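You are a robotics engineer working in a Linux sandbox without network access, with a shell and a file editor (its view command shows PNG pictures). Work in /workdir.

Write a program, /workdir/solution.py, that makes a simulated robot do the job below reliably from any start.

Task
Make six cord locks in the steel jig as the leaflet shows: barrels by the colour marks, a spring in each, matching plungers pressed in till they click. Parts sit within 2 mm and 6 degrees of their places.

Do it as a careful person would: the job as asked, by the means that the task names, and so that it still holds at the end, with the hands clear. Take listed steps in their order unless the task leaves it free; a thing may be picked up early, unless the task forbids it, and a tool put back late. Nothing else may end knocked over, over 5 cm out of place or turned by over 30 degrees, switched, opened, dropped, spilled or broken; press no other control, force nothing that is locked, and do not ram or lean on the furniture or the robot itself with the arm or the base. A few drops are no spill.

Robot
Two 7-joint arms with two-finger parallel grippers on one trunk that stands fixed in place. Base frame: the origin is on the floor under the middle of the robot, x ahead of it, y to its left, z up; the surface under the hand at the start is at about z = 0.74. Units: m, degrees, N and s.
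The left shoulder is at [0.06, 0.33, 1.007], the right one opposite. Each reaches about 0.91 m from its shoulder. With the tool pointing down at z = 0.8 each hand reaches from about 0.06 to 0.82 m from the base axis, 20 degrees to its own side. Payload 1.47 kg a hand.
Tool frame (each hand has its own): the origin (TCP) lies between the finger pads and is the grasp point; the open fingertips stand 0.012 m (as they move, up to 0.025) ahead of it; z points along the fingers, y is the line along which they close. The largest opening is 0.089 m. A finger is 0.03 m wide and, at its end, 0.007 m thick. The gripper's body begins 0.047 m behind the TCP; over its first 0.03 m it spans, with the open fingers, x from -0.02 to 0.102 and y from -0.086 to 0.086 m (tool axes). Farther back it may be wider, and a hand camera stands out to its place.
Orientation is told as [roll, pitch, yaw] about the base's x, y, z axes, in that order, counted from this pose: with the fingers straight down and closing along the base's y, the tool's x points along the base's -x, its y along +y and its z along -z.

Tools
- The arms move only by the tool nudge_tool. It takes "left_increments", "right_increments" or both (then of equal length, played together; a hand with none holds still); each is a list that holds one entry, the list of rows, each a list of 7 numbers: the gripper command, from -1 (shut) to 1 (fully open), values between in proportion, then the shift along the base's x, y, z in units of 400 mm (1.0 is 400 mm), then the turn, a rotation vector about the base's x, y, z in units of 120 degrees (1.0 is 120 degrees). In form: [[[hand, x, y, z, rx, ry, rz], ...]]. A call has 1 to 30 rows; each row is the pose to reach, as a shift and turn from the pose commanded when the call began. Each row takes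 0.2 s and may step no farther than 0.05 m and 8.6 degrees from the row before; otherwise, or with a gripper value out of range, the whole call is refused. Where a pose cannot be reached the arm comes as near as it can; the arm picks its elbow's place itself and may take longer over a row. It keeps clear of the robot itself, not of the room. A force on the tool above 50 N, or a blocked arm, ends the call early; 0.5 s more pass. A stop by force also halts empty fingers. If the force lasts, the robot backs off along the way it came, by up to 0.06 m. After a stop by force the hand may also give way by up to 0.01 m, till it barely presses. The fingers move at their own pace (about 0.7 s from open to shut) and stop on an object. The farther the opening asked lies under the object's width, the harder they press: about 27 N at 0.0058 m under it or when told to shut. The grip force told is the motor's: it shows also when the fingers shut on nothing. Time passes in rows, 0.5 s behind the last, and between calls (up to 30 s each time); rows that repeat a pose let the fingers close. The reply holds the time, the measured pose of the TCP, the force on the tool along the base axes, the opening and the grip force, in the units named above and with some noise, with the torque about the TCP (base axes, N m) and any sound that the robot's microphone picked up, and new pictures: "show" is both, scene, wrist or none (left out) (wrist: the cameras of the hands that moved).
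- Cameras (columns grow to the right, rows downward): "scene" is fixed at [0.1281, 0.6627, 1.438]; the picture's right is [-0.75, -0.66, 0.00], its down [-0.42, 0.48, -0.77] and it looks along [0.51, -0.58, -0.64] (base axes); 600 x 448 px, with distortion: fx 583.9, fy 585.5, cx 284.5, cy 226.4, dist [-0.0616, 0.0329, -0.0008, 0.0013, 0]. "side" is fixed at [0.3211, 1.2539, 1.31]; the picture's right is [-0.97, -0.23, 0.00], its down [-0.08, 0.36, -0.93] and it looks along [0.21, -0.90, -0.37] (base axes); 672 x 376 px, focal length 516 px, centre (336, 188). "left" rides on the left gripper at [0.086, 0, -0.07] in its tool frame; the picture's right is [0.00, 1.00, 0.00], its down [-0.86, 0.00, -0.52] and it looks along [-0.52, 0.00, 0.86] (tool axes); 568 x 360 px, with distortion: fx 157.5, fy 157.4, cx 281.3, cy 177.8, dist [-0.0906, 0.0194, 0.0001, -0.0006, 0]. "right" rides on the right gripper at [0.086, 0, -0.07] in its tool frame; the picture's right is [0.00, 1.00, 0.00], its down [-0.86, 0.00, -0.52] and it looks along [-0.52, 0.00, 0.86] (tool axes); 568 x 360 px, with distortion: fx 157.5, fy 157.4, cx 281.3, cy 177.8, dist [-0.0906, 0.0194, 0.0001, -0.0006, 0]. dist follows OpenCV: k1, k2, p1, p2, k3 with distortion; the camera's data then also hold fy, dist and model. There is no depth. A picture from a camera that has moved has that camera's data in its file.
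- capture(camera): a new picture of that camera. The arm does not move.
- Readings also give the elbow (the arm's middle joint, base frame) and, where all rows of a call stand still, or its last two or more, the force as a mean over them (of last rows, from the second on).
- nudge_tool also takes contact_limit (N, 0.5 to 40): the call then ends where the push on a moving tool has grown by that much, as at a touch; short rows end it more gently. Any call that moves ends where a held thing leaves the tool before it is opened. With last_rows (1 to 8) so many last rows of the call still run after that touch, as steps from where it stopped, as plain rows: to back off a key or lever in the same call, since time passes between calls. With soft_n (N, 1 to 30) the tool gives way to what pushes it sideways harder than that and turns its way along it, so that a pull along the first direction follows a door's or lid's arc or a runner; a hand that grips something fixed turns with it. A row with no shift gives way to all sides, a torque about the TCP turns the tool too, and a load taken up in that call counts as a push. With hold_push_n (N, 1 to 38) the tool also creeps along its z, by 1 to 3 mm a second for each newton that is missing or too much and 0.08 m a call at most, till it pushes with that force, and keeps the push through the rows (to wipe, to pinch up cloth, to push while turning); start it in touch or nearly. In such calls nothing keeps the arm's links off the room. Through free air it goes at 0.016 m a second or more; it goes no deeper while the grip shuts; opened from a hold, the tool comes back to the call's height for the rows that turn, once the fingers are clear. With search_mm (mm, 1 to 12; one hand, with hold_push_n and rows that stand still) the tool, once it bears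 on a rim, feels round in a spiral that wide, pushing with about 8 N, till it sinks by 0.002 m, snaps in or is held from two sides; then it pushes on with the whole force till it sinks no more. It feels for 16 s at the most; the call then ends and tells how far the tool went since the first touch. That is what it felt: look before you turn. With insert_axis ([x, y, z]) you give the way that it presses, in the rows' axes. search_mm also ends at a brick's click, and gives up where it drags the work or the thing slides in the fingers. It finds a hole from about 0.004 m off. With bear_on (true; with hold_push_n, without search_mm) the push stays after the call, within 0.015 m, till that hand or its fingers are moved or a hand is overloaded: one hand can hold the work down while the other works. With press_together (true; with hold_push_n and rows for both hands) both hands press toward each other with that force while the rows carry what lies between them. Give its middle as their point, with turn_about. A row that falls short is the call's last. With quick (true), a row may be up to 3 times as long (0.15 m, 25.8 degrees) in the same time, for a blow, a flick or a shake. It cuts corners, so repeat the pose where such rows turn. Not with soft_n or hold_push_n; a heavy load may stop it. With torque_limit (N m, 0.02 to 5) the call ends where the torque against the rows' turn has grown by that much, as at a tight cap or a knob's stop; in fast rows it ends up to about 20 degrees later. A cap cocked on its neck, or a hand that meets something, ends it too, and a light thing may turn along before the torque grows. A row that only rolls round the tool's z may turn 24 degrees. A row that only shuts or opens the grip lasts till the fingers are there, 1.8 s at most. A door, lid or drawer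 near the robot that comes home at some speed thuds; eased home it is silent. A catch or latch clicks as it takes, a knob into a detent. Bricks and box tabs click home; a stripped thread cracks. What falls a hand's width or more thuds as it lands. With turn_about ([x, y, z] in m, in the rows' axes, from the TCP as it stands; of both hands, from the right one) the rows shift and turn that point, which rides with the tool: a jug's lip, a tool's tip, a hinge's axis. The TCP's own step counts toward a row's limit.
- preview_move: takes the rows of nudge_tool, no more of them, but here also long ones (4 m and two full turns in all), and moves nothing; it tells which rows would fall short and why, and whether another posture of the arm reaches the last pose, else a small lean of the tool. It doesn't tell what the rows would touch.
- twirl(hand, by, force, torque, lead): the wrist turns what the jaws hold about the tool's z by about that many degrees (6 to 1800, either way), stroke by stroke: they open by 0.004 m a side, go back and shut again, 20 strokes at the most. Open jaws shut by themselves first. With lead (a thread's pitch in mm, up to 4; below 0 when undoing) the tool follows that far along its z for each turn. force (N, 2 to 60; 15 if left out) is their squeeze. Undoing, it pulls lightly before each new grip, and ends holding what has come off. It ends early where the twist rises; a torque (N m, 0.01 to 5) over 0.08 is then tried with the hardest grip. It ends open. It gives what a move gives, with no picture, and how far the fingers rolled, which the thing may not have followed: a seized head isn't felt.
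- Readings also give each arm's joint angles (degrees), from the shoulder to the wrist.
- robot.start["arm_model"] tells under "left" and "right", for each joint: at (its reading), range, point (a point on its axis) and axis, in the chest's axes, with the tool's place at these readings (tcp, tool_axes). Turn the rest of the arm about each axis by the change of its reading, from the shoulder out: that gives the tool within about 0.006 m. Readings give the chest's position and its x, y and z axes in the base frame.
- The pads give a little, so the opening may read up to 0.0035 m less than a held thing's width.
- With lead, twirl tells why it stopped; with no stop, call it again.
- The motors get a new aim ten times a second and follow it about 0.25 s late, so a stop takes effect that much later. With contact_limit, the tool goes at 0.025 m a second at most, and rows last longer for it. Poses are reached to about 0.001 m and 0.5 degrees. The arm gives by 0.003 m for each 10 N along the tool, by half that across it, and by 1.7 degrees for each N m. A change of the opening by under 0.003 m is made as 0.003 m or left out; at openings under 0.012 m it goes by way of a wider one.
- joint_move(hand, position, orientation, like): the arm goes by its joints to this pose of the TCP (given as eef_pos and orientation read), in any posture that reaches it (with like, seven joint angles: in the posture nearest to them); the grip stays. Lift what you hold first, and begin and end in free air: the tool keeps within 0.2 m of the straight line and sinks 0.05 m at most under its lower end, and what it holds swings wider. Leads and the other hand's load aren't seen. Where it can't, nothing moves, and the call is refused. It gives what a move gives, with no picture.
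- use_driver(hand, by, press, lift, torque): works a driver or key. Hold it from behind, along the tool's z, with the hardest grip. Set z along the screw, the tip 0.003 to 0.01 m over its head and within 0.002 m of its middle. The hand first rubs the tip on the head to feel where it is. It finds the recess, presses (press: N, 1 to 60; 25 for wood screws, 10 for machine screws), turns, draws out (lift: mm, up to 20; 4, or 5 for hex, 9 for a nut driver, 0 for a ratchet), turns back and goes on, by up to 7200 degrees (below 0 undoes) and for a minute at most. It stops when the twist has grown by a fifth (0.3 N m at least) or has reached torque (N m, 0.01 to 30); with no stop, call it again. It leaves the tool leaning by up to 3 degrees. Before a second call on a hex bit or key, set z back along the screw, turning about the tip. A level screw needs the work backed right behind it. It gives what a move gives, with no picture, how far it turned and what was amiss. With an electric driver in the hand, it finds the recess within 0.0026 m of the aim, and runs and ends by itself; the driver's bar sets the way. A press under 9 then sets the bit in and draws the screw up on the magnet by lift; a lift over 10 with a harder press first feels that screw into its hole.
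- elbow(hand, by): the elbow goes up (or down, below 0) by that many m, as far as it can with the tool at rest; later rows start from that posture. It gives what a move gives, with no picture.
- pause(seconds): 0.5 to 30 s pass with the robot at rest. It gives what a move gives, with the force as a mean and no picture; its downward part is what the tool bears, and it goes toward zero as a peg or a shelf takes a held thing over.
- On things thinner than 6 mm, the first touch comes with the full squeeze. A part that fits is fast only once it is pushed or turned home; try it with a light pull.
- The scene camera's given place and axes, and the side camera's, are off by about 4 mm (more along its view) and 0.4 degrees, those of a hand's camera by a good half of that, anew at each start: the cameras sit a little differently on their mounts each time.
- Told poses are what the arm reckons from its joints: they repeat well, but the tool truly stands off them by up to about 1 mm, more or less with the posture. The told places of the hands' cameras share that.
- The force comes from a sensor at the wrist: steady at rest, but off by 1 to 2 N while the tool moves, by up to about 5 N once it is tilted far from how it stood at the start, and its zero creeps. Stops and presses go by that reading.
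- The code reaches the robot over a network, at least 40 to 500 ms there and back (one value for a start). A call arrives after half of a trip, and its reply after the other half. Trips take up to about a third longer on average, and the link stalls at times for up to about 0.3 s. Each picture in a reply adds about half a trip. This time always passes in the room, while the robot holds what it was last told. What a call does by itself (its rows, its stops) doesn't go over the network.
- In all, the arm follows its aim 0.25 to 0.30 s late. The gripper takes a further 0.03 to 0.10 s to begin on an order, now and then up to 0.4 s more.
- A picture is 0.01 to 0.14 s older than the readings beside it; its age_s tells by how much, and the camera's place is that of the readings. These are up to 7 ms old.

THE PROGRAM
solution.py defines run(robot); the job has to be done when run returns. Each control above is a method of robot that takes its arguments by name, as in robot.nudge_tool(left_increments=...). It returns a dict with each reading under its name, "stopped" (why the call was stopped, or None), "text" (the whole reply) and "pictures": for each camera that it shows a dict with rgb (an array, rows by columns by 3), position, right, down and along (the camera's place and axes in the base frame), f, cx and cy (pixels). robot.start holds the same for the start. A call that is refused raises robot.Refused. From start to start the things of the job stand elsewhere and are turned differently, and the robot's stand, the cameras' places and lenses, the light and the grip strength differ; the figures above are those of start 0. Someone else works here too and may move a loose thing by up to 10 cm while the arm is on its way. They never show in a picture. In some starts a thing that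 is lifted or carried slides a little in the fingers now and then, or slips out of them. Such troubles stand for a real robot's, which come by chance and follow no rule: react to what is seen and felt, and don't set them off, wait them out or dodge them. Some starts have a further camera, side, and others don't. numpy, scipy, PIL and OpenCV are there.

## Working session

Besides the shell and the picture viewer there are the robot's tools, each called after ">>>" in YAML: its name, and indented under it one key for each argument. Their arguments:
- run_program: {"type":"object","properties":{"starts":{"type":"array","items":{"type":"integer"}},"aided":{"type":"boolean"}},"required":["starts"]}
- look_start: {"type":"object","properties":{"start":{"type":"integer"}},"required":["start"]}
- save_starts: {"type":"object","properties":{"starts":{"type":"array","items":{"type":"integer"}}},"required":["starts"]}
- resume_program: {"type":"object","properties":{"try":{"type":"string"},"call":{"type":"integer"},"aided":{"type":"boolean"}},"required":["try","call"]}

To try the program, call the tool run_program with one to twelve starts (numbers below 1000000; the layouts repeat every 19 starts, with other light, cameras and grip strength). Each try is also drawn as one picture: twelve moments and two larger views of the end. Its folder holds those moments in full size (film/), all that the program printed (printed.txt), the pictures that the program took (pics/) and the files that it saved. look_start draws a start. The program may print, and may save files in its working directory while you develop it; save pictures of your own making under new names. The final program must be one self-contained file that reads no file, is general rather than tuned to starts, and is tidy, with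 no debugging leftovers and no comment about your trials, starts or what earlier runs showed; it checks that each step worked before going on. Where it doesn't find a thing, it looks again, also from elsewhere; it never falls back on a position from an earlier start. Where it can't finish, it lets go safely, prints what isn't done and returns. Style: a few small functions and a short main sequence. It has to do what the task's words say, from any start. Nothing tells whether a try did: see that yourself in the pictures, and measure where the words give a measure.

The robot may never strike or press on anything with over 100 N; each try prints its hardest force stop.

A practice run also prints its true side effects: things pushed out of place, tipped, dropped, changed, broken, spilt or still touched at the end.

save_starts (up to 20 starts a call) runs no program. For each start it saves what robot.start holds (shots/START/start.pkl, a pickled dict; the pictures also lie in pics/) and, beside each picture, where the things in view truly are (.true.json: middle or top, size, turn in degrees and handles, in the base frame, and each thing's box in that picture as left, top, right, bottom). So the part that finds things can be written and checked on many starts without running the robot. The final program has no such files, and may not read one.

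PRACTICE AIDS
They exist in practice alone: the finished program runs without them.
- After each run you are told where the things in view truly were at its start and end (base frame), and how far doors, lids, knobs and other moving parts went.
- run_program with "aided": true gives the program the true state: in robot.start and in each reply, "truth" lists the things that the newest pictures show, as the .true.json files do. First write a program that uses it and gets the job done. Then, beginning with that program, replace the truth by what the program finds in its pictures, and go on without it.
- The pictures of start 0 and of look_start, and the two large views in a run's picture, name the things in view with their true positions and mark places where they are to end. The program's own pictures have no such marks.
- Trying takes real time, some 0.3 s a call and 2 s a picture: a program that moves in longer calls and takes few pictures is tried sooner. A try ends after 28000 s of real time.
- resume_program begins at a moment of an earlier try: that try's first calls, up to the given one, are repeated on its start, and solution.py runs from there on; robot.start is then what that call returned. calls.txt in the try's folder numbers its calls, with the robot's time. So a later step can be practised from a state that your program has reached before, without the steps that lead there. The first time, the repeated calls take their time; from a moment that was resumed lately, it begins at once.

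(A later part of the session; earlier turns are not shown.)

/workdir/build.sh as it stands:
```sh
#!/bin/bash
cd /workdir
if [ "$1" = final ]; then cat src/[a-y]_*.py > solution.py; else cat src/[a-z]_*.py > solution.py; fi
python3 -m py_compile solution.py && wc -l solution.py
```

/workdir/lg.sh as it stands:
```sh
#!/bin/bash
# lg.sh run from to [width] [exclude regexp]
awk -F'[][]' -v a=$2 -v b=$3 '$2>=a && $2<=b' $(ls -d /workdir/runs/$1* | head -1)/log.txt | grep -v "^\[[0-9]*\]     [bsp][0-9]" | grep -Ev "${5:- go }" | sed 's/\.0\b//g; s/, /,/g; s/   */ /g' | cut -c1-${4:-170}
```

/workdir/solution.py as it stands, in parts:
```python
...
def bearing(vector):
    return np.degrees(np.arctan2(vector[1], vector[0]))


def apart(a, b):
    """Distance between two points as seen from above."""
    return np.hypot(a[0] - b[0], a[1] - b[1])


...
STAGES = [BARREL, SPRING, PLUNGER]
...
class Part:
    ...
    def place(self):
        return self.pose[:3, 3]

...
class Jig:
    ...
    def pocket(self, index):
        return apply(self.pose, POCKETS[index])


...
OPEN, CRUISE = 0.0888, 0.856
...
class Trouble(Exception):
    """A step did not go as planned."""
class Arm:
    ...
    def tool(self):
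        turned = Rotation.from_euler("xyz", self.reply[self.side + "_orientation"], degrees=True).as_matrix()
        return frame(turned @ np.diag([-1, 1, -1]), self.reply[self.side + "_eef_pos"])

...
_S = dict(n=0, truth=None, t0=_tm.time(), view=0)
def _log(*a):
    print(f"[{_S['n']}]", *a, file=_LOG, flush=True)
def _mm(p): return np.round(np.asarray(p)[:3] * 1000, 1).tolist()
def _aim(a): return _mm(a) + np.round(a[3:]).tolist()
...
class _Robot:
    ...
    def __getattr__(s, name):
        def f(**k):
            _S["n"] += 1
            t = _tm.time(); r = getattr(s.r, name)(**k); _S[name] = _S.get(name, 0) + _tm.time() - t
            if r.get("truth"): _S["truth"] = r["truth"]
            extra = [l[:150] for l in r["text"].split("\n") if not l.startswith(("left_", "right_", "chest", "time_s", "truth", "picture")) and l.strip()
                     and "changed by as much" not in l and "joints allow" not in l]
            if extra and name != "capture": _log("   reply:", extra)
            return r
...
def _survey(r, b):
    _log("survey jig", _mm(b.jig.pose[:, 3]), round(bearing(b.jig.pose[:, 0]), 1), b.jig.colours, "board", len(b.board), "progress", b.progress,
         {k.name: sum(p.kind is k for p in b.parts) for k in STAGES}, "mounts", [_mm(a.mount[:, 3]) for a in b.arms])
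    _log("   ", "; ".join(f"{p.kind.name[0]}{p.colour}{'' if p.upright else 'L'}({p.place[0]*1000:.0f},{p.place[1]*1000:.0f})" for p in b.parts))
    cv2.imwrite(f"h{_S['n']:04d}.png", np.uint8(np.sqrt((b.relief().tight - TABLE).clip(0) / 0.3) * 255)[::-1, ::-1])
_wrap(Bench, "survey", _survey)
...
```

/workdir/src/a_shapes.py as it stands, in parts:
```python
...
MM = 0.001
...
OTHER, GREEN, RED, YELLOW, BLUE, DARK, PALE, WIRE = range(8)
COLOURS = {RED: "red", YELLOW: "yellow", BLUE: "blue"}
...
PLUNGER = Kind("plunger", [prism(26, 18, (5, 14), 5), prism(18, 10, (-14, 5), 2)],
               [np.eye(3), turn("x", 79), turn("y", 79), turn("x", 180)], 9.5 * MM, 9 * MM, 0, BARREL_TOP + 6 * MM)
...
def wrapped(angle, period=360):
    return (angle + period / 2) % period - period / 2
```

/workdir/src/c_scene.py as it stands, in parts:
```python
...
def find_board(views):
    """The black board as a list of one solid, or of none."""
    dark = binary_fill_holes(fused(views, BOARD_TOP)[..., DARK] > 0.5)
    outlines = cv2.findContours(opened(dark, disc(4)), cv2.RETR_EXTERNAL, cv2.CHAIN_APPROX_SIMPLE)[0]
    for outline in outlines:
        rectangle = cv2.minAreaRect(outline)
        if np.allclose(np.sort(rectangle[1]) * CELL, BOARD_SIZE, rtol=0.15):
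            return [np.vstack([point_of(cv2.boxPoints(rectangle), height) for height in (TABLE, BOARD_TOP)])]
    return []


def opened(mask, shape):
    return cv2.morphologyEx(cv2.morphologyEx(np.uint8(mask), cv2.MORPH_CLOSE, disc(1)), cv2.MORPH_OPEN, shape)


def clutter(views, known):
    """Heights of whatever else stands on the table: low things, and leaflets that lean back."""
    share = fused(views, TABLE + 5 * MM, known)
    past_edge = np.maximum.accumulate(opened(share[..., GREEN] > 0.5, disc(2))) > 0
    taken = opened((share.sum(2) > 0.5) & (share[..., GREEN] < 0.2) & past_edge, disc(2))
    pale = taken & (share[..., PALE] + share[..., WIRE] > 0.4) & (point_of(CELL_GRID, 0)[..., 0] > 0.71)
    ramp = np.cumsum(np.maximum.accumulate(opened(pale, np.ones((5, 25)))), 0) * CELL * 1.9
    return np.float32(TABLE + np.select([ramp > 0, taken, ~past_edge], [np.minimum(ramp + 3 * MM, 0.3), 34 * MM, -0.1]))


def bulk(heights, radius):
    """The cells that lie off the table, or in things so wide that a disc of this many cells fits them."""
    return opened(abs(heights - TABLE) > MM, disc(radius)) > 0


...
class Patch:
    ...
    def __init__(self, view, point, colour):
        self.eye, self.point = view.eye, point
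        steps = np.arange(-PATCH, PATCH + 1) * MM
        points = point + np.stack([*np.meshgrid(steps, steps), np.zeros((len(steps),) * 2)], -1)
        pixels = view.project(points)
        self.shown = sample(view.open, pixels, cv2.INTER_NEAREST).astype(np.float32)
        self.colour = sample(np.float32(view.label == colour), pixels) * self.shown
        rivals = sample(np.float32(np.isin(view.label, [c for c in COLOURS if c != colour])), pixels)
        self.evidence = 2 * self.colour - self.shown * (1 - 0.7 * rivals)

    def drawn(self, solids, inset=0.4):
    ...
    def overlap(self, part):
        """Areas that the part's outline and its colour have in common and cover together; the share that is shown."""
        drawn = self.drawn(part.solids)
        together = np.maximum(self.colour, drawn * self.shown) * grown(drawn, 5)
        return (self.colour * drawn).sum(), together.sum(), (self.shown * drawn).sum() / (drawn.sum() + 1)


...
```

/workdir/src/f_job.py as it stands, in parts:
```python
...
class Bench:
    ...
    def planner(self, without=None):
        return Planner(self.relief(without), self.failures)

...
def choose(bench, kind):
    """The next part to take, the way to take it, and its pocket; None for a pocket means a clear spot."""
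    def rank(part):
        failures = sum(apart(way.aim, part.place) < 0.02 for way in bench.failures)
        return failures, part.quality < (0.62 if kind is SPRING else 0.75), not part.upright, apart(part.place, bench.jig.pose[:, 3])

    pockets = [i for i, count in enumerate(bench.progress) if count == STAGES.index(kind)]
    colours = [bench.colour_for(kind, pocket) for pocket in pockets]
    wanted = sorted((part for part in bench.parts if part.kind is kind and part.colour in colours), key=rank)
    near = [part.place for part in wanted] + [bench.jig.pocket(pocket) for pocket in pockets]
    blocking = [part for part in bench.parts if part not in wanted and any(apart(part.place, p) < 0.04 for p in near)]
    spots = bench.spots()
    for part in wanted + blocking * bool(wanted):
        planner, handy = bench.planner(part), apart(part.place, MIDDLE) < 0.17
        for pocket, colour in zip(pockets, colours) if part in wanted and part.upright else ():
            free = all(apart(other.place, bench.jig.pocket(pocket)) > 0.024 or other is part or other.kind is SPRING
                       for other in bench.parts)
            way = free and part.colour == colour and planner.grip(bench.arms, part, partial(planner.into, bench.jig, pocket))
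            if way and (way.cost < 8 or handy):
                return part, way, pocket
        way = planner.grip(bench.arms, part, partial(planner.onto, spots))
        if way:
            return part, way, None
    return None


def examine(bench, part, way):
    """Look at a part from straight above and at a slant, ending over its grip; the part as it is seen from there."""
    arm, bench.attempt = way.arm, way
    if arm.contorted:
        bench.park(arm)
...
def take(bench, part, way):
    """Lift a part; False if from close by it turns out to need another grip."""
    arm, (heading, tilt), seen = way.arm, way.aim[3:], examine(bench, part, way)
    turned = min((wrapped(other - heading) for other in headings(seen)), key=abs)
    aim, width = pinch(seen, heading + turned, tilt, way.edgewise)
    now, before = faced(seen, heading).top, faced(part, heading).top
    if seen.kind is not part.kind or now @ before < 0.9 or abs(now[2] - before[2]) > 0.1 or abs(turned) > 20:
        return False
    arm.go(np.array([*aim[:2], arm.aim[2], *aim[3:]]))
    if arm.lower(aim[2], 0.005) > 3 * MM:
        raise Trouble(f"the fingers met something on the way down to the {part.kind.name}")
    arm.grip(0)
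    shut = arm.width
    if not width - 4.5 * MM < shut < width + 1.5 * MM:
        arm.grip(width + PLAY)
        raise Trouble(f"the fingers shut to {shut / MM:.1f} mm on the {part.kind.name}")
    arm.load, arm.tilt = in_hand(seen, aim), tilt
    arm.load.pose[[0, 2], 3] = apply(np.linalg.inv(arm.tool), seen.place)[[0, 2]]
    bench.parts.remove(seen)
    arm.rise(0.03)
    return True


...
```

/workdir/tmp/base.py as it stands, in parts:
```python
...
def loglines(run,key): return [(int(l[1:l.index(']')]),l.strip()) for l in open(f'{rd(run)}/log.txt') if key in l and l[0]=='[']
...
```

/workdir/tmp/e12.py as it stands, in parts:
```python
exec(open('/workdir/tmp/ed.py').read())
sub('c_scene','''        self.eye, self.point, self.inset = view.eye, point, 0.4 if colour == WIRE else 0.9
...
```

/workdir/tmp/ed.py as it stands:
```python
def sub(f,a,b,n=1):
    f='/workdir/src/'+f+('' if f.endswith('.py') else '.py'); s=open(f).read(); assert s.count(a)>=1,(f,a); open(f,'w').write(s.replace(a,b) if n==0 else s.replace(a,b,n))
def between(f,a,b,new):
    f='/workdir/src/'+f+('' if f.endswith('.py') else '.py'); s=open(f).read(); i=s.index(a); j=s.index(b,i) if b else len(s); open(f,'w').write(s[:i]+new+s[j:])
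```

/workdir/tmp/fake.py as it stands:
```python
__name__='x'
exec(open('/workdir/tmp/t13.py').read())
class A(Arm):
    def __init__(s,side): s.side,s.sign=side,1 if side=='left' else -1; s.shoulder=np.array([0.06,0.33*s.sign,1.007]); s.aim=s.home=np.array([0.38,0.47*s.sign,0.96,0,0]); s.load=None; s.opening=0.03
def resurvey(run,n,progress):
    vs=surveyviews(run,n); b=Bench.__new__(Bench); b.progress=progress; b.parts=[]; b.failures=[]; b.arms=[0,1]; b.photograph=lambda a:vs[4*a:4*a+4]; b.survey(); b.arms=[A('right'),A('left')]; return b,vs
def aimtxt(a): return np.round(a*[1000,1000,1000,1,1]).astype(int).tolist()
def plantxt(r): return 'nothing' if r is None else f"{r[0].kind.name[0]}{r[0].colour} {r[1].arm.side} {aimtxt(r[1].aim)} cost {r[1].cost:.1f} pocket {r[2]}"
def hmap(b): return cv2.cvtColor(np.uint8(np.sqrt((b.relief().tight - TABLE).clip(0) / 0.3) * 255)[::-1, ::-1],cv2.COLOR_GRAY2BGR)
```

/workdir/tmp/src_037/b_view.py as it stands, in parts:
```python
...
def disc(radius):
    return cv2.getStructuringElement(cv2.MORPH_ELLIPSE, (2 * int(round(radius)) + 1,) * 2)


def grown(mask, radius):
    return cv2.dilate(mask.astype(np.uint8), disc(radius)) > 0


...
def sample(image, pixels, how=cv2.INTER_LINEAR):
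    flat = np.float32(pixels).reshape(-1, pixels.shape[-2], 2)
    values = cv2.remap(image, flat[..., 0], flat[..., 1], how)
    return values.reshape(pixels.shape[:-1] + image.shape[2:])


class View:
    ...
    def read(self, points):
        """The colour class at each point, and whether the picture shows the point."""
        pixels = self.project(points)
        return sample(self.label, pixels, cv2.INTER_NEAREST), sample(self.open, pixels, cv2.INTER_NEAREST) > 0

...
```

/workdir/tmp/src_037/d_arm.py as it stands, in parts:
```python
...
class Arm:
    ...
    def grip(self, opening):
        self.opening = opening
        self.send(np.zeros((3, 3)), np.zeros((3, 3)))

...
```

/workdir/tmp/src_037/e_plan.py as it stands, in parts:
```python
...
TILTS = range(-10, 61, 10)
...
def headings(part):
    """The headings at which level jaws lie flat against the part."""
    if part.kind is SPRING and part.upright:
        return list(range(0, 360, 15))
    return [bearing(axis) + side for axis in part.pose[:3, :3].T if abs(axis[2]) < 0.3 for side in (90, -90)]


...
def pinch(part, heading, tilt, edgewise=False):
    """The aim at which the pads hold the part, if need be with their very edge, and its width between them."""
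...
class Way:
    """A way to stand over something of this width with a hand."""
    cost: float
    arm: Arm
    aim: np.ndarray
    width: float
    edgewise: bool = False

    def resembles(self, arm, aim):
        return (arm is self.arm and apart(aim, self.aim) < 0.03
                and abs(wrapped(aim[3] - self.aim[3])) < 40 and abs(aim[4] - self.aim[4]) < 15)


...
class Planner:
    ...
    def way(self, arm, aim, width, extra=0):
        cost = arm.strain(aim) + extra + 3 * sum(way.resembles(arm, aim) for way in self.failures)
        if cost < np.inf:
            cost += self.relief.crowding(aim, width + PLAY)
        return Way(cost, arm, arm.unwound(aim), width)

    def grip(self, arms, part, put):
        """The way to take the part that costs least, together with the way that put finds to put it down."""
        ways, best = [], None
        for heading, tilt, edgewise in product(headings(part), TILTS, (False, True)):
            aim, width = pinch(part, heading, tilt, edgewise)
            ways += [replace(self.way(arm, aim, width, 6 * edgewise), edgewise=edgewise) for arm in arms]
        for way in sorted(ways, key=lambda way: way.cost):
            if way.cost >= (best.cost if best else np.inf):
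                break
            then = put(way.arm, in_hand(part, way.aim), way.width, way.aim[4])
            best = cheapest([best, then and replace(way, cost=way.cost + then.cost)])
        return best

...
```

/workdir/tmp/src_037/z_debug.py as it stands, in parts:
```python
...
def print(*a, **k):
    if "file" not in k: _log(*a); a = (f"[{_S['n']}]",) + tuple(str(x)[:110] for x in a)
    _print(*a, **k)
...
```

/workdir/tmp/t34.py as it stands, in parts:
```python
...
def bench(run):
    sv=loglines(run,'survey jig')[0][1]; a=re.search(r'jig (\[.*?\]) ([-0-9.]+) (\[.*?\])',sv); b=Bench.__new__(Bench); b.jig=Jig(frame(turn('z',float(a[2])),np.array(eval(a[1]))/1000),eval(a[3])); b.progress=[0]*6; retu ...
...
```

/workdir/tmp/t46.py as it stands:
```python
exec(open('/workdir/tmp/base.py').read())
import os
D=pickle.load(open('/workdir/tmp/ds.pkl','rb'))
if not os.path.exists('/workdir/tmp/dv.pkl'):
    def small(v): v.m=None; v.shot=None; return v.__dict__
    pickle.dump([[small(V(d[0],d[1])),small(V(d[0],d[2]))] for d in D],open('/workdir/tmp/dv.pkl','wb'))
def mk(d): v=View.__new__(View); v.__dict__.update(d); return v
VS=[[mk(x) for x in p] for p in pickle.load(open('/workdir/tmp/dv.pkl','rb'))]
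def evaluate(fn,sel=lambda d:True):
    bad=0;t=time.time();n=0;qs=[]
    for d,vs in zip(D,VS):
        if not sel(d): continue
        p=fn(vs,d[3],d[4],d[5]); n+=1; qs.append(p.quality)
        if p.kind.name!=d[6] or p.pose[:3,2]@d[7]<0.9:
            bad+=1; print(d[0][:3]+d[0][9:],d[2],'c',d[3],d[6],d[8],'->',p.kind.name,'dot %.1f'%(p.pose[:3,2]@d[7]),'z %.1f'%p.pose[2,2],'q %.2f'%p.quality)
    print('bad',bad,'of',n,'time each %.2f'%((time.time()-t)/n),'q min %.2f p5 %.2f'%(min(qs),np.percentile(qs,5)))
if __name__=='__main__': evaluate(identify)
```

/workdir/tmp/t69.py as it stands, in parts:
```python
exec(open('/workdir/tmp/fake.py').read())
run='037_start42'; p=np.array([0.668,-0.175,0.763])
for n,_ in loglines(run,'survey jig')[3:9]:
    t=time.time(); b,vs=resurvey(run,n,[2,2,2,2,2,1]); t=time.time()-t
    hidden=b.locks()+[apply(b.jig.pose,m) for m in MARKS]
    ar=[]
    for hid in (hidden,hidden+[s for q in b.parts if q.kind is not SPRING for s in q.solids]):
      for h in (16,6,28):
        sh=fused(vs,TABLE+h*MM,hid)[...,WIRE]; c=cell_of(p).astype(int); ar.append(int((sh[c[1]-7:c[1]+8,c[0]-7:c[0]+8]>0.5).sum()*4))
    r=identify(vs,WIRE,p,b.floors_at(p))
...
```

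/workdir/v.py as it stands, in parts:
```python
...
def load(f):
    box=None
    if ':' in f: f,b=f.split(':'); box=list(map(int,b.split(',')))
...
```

```bash
cd /workdir; python3 - <<'E'
exec(open('tmp/ed.py').read())
sub('c_scene','''    return cv2.morphologyEx(cv2.morphologyEx(np.uint8(mask), cv2.MORPH_CLOSE, disc(1)), cv2.MORPH_OPEN, shape)''','''    return cv2.morphologyEx(cv2.morphologyEx(np.uint8(mask), cv2.MORPH_CLOSE, disc(1)), cv2.MORPH_OPEN, shape) > 0''')
sub('c_scene','cv2.findContours(opened(dark, disc(4)),','cv2.findContours(np.uint8(opened(dark, disc(4))),')
sub('c_scene','np.maximum.accumulate(opened(share[..., GREEN] > 0.5, disc(2))) > 0','np.maximum.accumulate(opened(share[..., GREEN] > 0.5, disc(2)))')
sub('c_scene','> MM, disc(radius)) > 0','> MM, disc(radius))')
E
python3 tmp/t69.py
```

```text
294 9.1 [([605.0, -192.0], 0.62), ([868.0, -509.0], 0.53)] [100, 100, 88, 72, 72, 60] [ 670. -173.  756.] True 0.29
356 9.1 [([871.0, -511.0], 0.52), ([871.0, -553.0], 0.51)] [16, 0, 120, 80, 88, 80] [ 669. -174.  756.] True 0.38
383 7.7 [([869.0, -510.0], 0.54), ([608.0, 114.0], 0.5)] [96, 0, 140, 72, 80, 60] [ 669. -172.  756.] True 0.36
405 7.1 [([869.0, -510.0], 0.51)] [104, 120, 100, 68, 92, 64] [ 667. -173.  756.] True 0.29
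433 9.9 [] [32, 0, 120, 96, 108, 80] [ 668. -175.  756.] True 0.44
461 10.1 [([871.0, -552.0], 0.57), ([870.0, -508.0], 0.54)] [0, 0, 80, 80, 100, 60] [ 667. -174.  756.] True 0.47
```

```bash
cd /workdir; python3 - <<'E'
exec(open('tmp/ed.py').read())
sub('c_scene','''        rivals = sample(np.float32(np.isin(view.label, [c for c in COLOURS if c != colour])), pixels)
        self.evidence = 2 * self.colour - self.shown * (1 - 0.7 * rivals)
''','''        rivals = grown(np.isin(view.label, [c for c in COLOURS if c != colour]), 3 * (colour == WIRE))
        self.clear = self.shown * (1 - 0.8 * sample(np.float32(rivals), pixels))
        self.evidence = 2 * self.colour - self.clear
''')
sub('c_scene','together = np.maximum(self.colour, drawn * self.shown) * grown(drawn, 5)','together = np.maximum(self.colour, drawn * self.clear) * grown(drawn, 5)')
E
python3 tmp/t69.py; cat tmp/t51.py | head -40
```

```text
294 10.2 [([605.0, -192.0], 0.62), ([868.0, -509.0], 0.53)] [100, 100, 88, 72, 72, 60] [ 670. -173.  756.] True 0.46
356 10.0 [([871.0, -511.0], 0.52), ([611.0, 110.0], 0.51), ([871.0, -562.0], 0.51), ([623.0, 88.0], 0.5)] [16, 0, 120, 80, 88, 80] [ 669. -174.  756.] True 0.5
383 11.0 [([609.0, 111.0], 0.62), ([869.0, -510.0], 0.54), ([669.0, -171.0], 0.53)] [96, 0, 140, 72, 80, 60] [ 669. -171.  756.] True 0.53
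405 7.4 [([869.0, -510.0], 0.51)] [104, 120, 100, 68, 92, 64] [ 667. -172.  756.] True 0.49
433 9.9 [([669.0, -173.0], 0.64), ([610.0, 109.0], 0.55)] [32, 0, 120, 96, 108, 80] [ 669. -173.  759.] False 0.63
461 8.3 [([871.0, -553.0], 0.58), ([667.0, -173.0], 0.58), ([870.0, -508.0], 0.54)] [0, 0, 80, 80, 100, 60] [ 667. -173.  756.] True 0.57
__name__='x'
exec(open('/workdir/tmp/t46.py').read())
def prior(d,kind=None,up=None):
    up=d[7] if up is None else up
    P=np.eye(4); P[:3,2]=up; return Part(kind or KN[d[6]],d[3],P)
sel=lambda d: globals().__setitem__('K',d) or True
print('right prior'); evaluate(lambda *a: identify(*a,expected=prior(K)),sel)
print('reconsider prior'); evaluate(lambda *a: identify(*a,expected=prior(K,BARREL,UP if abs(K[7][2])>0.9 else K[7])),sel)
print('flipped prior'); evaluate(lambda *a: identify(*a,expected=prior(K,None,-K[7])),lambda d: sel(d) and d[6]=='barrel')
```

```bash
cd /workdir; cat > tmp/t70.py <<'E'
exec(open('/workdir/tmp/fake.py').read())
run='037_start51'
for n,_ in loglines(run,'survey jig')[2:5]:
    b,vs=resurvey(run,n,[3,3,3,2,3,3]); part=[p for p in b.parts if p.kind is PLUNGER][0]
    print(n,part.place*1000,part.pose[:3,2],'board',np.sort(b.board[0][:4,1])*1000)
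    pl=b.planner(part)
    for H in (headings(part),range(0,360,15)):
        ws=[]
        for h,t,e in product(H,TILTS,(False,True)):
            aim,w=pinch(part,h,t,e)
            for arm in b.arms:
                c=pl.way(arm,aim,w,6*e).cost
                if c<np.inf: ws.append((round(c,1),arm.side[0],round(h),t,e,round(w*1000)))
        print('  ',len(ws),sorted(ws)[:8])
E
python3 tmp/t70.py
```

```text
450 [643.39 112.23 747.84] [-0.81  0.56  0.19] board [-104. -104.   94.   94.]
   0 []
   76 [(0.5, 'l', 270, 0, False, 36), (0.8, 'l', 285, -10, False, 35), (1.0, 'l', 270, -10, False, 36), (1.2, 'l', 90, 0, False, 36), (1.7, 'l', 90, 10, False, 36), (2.1, 'l', 105, 10, False, 35), (2.2, 'l', 90, 20, False, 36), (2.3, 'l', 285, 40, False, 35)]
472 [643.51 112.08 747.73] [-0.79  0.58  0.19] board [-104. -104.  102.  102.]
   0 []
   31 [(1.0, 'l', 270, -10, False, 36), (1.7, 'l', 90, 10, False, 36), (2.2, 'l', 90, 20, False, 36), (3.0, 'r', 90, 20, False, 36), (4.5, 'l', 270, 40, False, 36), (4.7, 'l', 90, 30, False, 36), (4.9, 'r', 90, 30, False, 36), (5.4, 'r', 90, 40, False, 36)]
494 [643.88 111.8  747.75] [-0.8   0.57  0.19] board [-104. -104.  102.  102.]
   0 []
   31 [(1.0, 'l', 270, -10, False, 36), (1.7, 'l', 90, 10, False, 36), (2.2, 'l', 90, 20, False, 36), (3.0, 'r', 90, 20, False, 36), (4.5, 'l', 270, 40, False, 36), (4.7, 'l', 90, 30, False, 36), (4.9, 'r', 90, 30, False, 36), (5.4, 'r', 90, 40, False, 36)]
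```

```bash
cd /workdir; python3 - <<'E'
exec(open('tmp/ed.py').read())
sub('e_plan','''    edgewise: bool = False

''','''    edgewise: bool = False   # whether the pads hold it only with their edge
    askew: bool = False      # whether they close on its corners, which does to get it out of a tight place

''')
sub('e_plan','''    def grip(self, arms, part, put):''','''    def grip(self, arms, part, put, askew=False):''')
sub('e_plan','''product(headings(part), TILTS, (False, True)):
            aim, width = pinch(part, heading, tilt, edgewise)
            ways += [replace(self.way(arm, aim, width, 6 * edgewise), edgewise=edgewise) for arm in arms]''','''product(range(0, 360, 15) if askew else headings(part), TILTS, (False, True)):
            aim, width = pinch(part, heading, tilt, edgewise)
            ways += [replace(self.way(arm, aim, width, 6 * edgewise), edgewise=edgewise, askew=askew) for arm in arms]''')
sub('f_job','''        way = planner.grip(bench.arms, part, partial(planner.onto, spots))
        if way:
            return part, way, None
    return None
''','''        way = planner.grip(bench.arms, part, partial(planner.onto, spots))
        if way:
            return part, way, None
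    for part in wanted:
        planner = bench.planner(part)
        way = planner.grip(bench.arms, part, partial(planner.onto, spots), askew=True)
        if way:
            return part, way, None
    return None
''')
sub('f_job','''    turned = min((wrapped(other - heading) for other in headings(seen)), key=abs)''','''    turned = 0 if way.askew else min((wrapped(other - heading) for other in headings(seen)), key=abs)''')
sub('f_job','''    if not width - 4.5 * MM < shut < width + 1.5 * MM:''','''    if not (5 * MM if way.askew else width - 4.5 * MM) < shut < width + 1.5 * MM:''')
E
cat tmp/exp6.py; ./lg.sh 037_start38 195 207 250 NOTHING; ./lg.sh 037_start41 366 395 200 | head; ./lg.sh 037_start49 262 290 200 | head
```

```text
_init = Bench.__init__
def _i(self, robot): _init(self, robot); self.progress = [1] * 6
Bench.__init__ = _i
_E = dict(jam={0, 1, 2, 3, 4, 5}, jams=0, tilt={1: 0, 4: 90}, tilt3={2: 0})
_lu = line_up
def line_up(bench, arm, aim, pocket):
    aim = _lu(bench, arm, aim, pocket)
    if arm.load.kind is SPRING and pocket in _E["jam"] and _E["jams"] < 2:
        _E["jam"].remove(pocket); aim = aim + (*(bench.jig.pose[:3, 0] * 0.0042 + UP * 0.002), 0, 0); arm.go(raised(aim, 0.02))
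    return aim
_wrap(None, "pour", lambda r, b, a: (_E.__setitem__("jams", _E["jams"] + 1), _log("   poured", _aim(a.aim))))
_adv = advance
def _tip(bench, pocket, side):
    part = bench.fitted(BARREL, pocket); d = turn("z", side) @ bench.jig.pose[:3, 0]
    way = bench.planner().around(bench.arms, part, turn("z", 90) @ d); arm = way.arm
    arm.opening = way.width + PLAY; bench.travel(arm, raised(way.aim, 0.04)); arm.lower(way.aim[2] + 0.003, 0.005); arm.grip(0)
    pivot = np.append(part.place[:2], 0.757); riding = apply(np.linalg.inv(arm.tool), pivot)
    try: arm.go(raised(arm.aim, 0.006), aim_for(riding, pivot + UP * 0.006, arm.aim[3], arm.aim[4] + (22 if arm.aim[4] < 5 else -22)))
    except Trouble: pass
    arm.lower(arm.aim[2] - 0.003, 0.002); let_go(arm)
    try: inspect(bench, arm, way.aim, pocket)
    finally: print("tipped", pocket, _true(part.place, "barrel")[-40:])
_wrap(None, "reseat", lambda r, b, i: print("reseated", i, _true(b.fitted(BARREL, i).place, "barrel")[-40:]))
def advance(bench):
    for key, count in (("tilt", 2), ("tilt3", 3)):
        for pocket in list(_E[key]):
            if bench.surveyed and bench.progress[pocket] == count and not bench.unpressed() and not bench.leans: return _tip(bench, pocket, _E[key].pop(pocket))
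    return _adv(bench)
[197] go l [617,165.6,842,12,10] J [25,24,-8,110,-3,38,32]
[198] inspect 3 -> 2 TRUE larg spring d=[1.1,1.1,0] yaw=26 tilt=0
[198] CHOOSE spring7@[621.3,-63.3,759] up=[0,-1,0] yaw=0 q=0.69 right [621.3,-80.4,780.7,90,60] cost 6 pocket None
[199] go l [380,470,960,-0,0] J [6,-26,-27,140,-13,64,-13]
[200] straighten l J [-23,-23,0,141,0,62,-24]
[201] go r [621.3,-135.8,842,90,10] J [2,31,17,99,2,49,-75]
[203] go r [621.3,-80.4,810.7,90,60] J [-26,50,42,102,46,42,-123]
[204] seen spring7@[618.3,-63.3,756] up=[0,0,1] yaw=0 q=0.56 TRUE larg spring d=[3.7,-0.7,0] yaw=-41 tilt=0
[204] CHOOSE spring7@[621.7,-125.3,759] up=[0.5,-0.87,0] yaw=30 q=0.75 right [613.1,-110.4,780.7,-60,60] cost 6.2 pocket None
[206] reply: ['right hand out of reach,approached as far as the arm can: row 12 (row 12: joint 6 at its end (1 is at the shoulder); short by 0.003 m and 6 degrees']
[206] GO FAILED right ([621.3,-80.4,810.7,90,60],[-26.4,50,42.3,102,45.7,42.5,-123.1]) -> [[621.3,-80.4,856,90,60],[585.4,-62.4,856,-60,10],[585.4,-62.4,842,-60,10]] at [586.1,-66.2,854.3,-45,16] [-0.6,15.5,135.4] [24.7,76.1,57.6,25,109.5,-89.4,-89.8
[206] Trouble: the hand fell short of its aim
[369] reply: ['heard: snap']
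[369] lower f=22 short=20.1 [670.9,257.7,822.3,-5,0] F [-0.7,0,2.3] stop w 0
[370] CHOOSE nothing
[370] Trouble: no plunger is in sight that a hand can take
[375] straighten l J [-23,-23,-1,140,0,62,-24]
[385] straighten r J [-23,-23,0,141,0,62,-23]
[393] survey jig [560.8,260.9,760] -4.8 [2,4,3,4,3,2] board 1 progress [3,3,3,3,2,3] {'barrel': 0,'spring': 3,'plunger': 1} mounts [[1.4,0.1,1.5],[-1.3,0.6,1.6]]
[393] CHOOSE plunger3@[607.3,-151.6,761.1] up=[-0,0,1] yaw=89 q=0.85 left [607.2,-153.2,789.8,-91,20] cost 3.9 pocket 4
[263] lower f=4 short=0 [400.2,-19.8,778,45,-0] F [-0.3,0,0.4] stop w 25.9
[265] CHOOSE nothing
[265] Trouble: no spring is in sight that a hand can take
[277] straighten r J [-23,-23,0,140,0,62,-23]
[285] survey jig [550.4,88.1,760] 172.5 [2,4,3,4,3,2] board 1 progress [2,2,2,2,2,1] {'barrel': 0,'spring': 4,'plunger': 7} mounts [[-0.1,-1.5,4.3],[1.5,0.9,1.3]]
[285] CHOOSE spring7@[563.8,-144.3,756] up=[0,0,1] yaw=0 q=0.75 right [563.8,-144.3,779.9,15,0] cost 1.1 pocket 5
[287] straighten l J [-23,-23,-1,141,0,62,-24]
```

```bash
cd /workdir; python3 - <<'E'
exec(open('tmp/ed.py').read())
sub('z_debug','''            if r.get("truth"): _S["truth"] = r["truth"]
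''','''            if r.get("truth"): _S["truth"] = r["truth"]; _S["all"] = (_S.get("all", []) + [r["truth"]] * (name == "capture"))[-8:]
''')
sub('z_debug','''    cv2.imwrite(f"h{''','''    T = {}
    for t in sum(_S.get("all", []), []):
        if any(k in t["name"] for k in ("barrel", "spring", "plunger")): T[t["name"], tuple(np.round(np.array(t["centre"]) * 200))] = t
    T = [t for t in T.values() if not (t["tilt"] % 180 < 6 and any(apart(t["centre"], b.jig.pocket(i)) < 0.004 and b.progress[i] > [k.name in t["name"] for k in STAGES].index(True) for i in range(6)))]
    bad = [f"MISSED {t['name'][:4]}{t['name'][-7:]}{_mm(t['centre'])}t{t['tilt']}" for t in T if not any(apart(t["centre"], p.place) < 0.01 and p.kind.name in t["name"] for p in b.parts)]
    bad += [f"PHANTOM {p.kind.name}{p.colour}{_mm(p.place)[:2]}q{p.quality:.2f}" for p in b.parts if T and p.place[0] < 0.86 and not any(apart(t["centre"], p.place) < 0.01 and p.kind.name in t["name"] for t in T)]
    if bad: _log("   ", *bad)
    cv2.imwrite(f"h{''')
E
cat > tmp/exp7.py <<'E'

_D = dict(left=6, armed=False, rng=np.random.default_rng())
_take = take
def take(bench, part, way):
    r = _take(bench, part, way)
    _D["armed"] = r and _D["left"] > 0 and _D["rng"].random() < {"barrel": 0.2, "spring": 0.4, "plunger": 0.25}[part.kind.name]
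    return r
_send = Arm.send
def _s(self, shifts, turns, **o):
    if not (_D["armed"] and self.load and not o and len(shifts) > 4): return _send(self, shifts, turns, **o)
    _D["armed"], _D["left"] = False, _D["left"] - 1
    k = _D["rng"].integers(0, len(shifts) - 1)
    grip = np.full((len(shifts), 1), -1.0); grip[k:] = (self.width + 0.008) / OPEN * 2 - 1
    self.reply = self.robot.nudge_tool(**{self.side + "_increments": [np.hstack([grip, shifts / 0.4, turns / 120])[:k + 3].tolist()]})
    axis = self.tool[:3, 0]
    self.aim = np.array([*self.tool[:3, 3], self.aim[3] + wrapped(bearing(axis) - self.aim[3]), np.degrees(np.arcsin(axis[2]))])
    self.grip(0)
    raise Trouble(f"DROP {self.load.kind.name}{self.load.colour} near {_aim(self.aim)}")
Arm.send = _s
_print2 = print
def print(*a, **k):
    if "file" in k or a[0] != "Trouble:": return _print2(*a, **k)
    _log(*a)
E
./build.sh && cat tmp/exp7.py >> solution.py && python3 -m py_compile solution.py
```

```text
1463 solution.py
```

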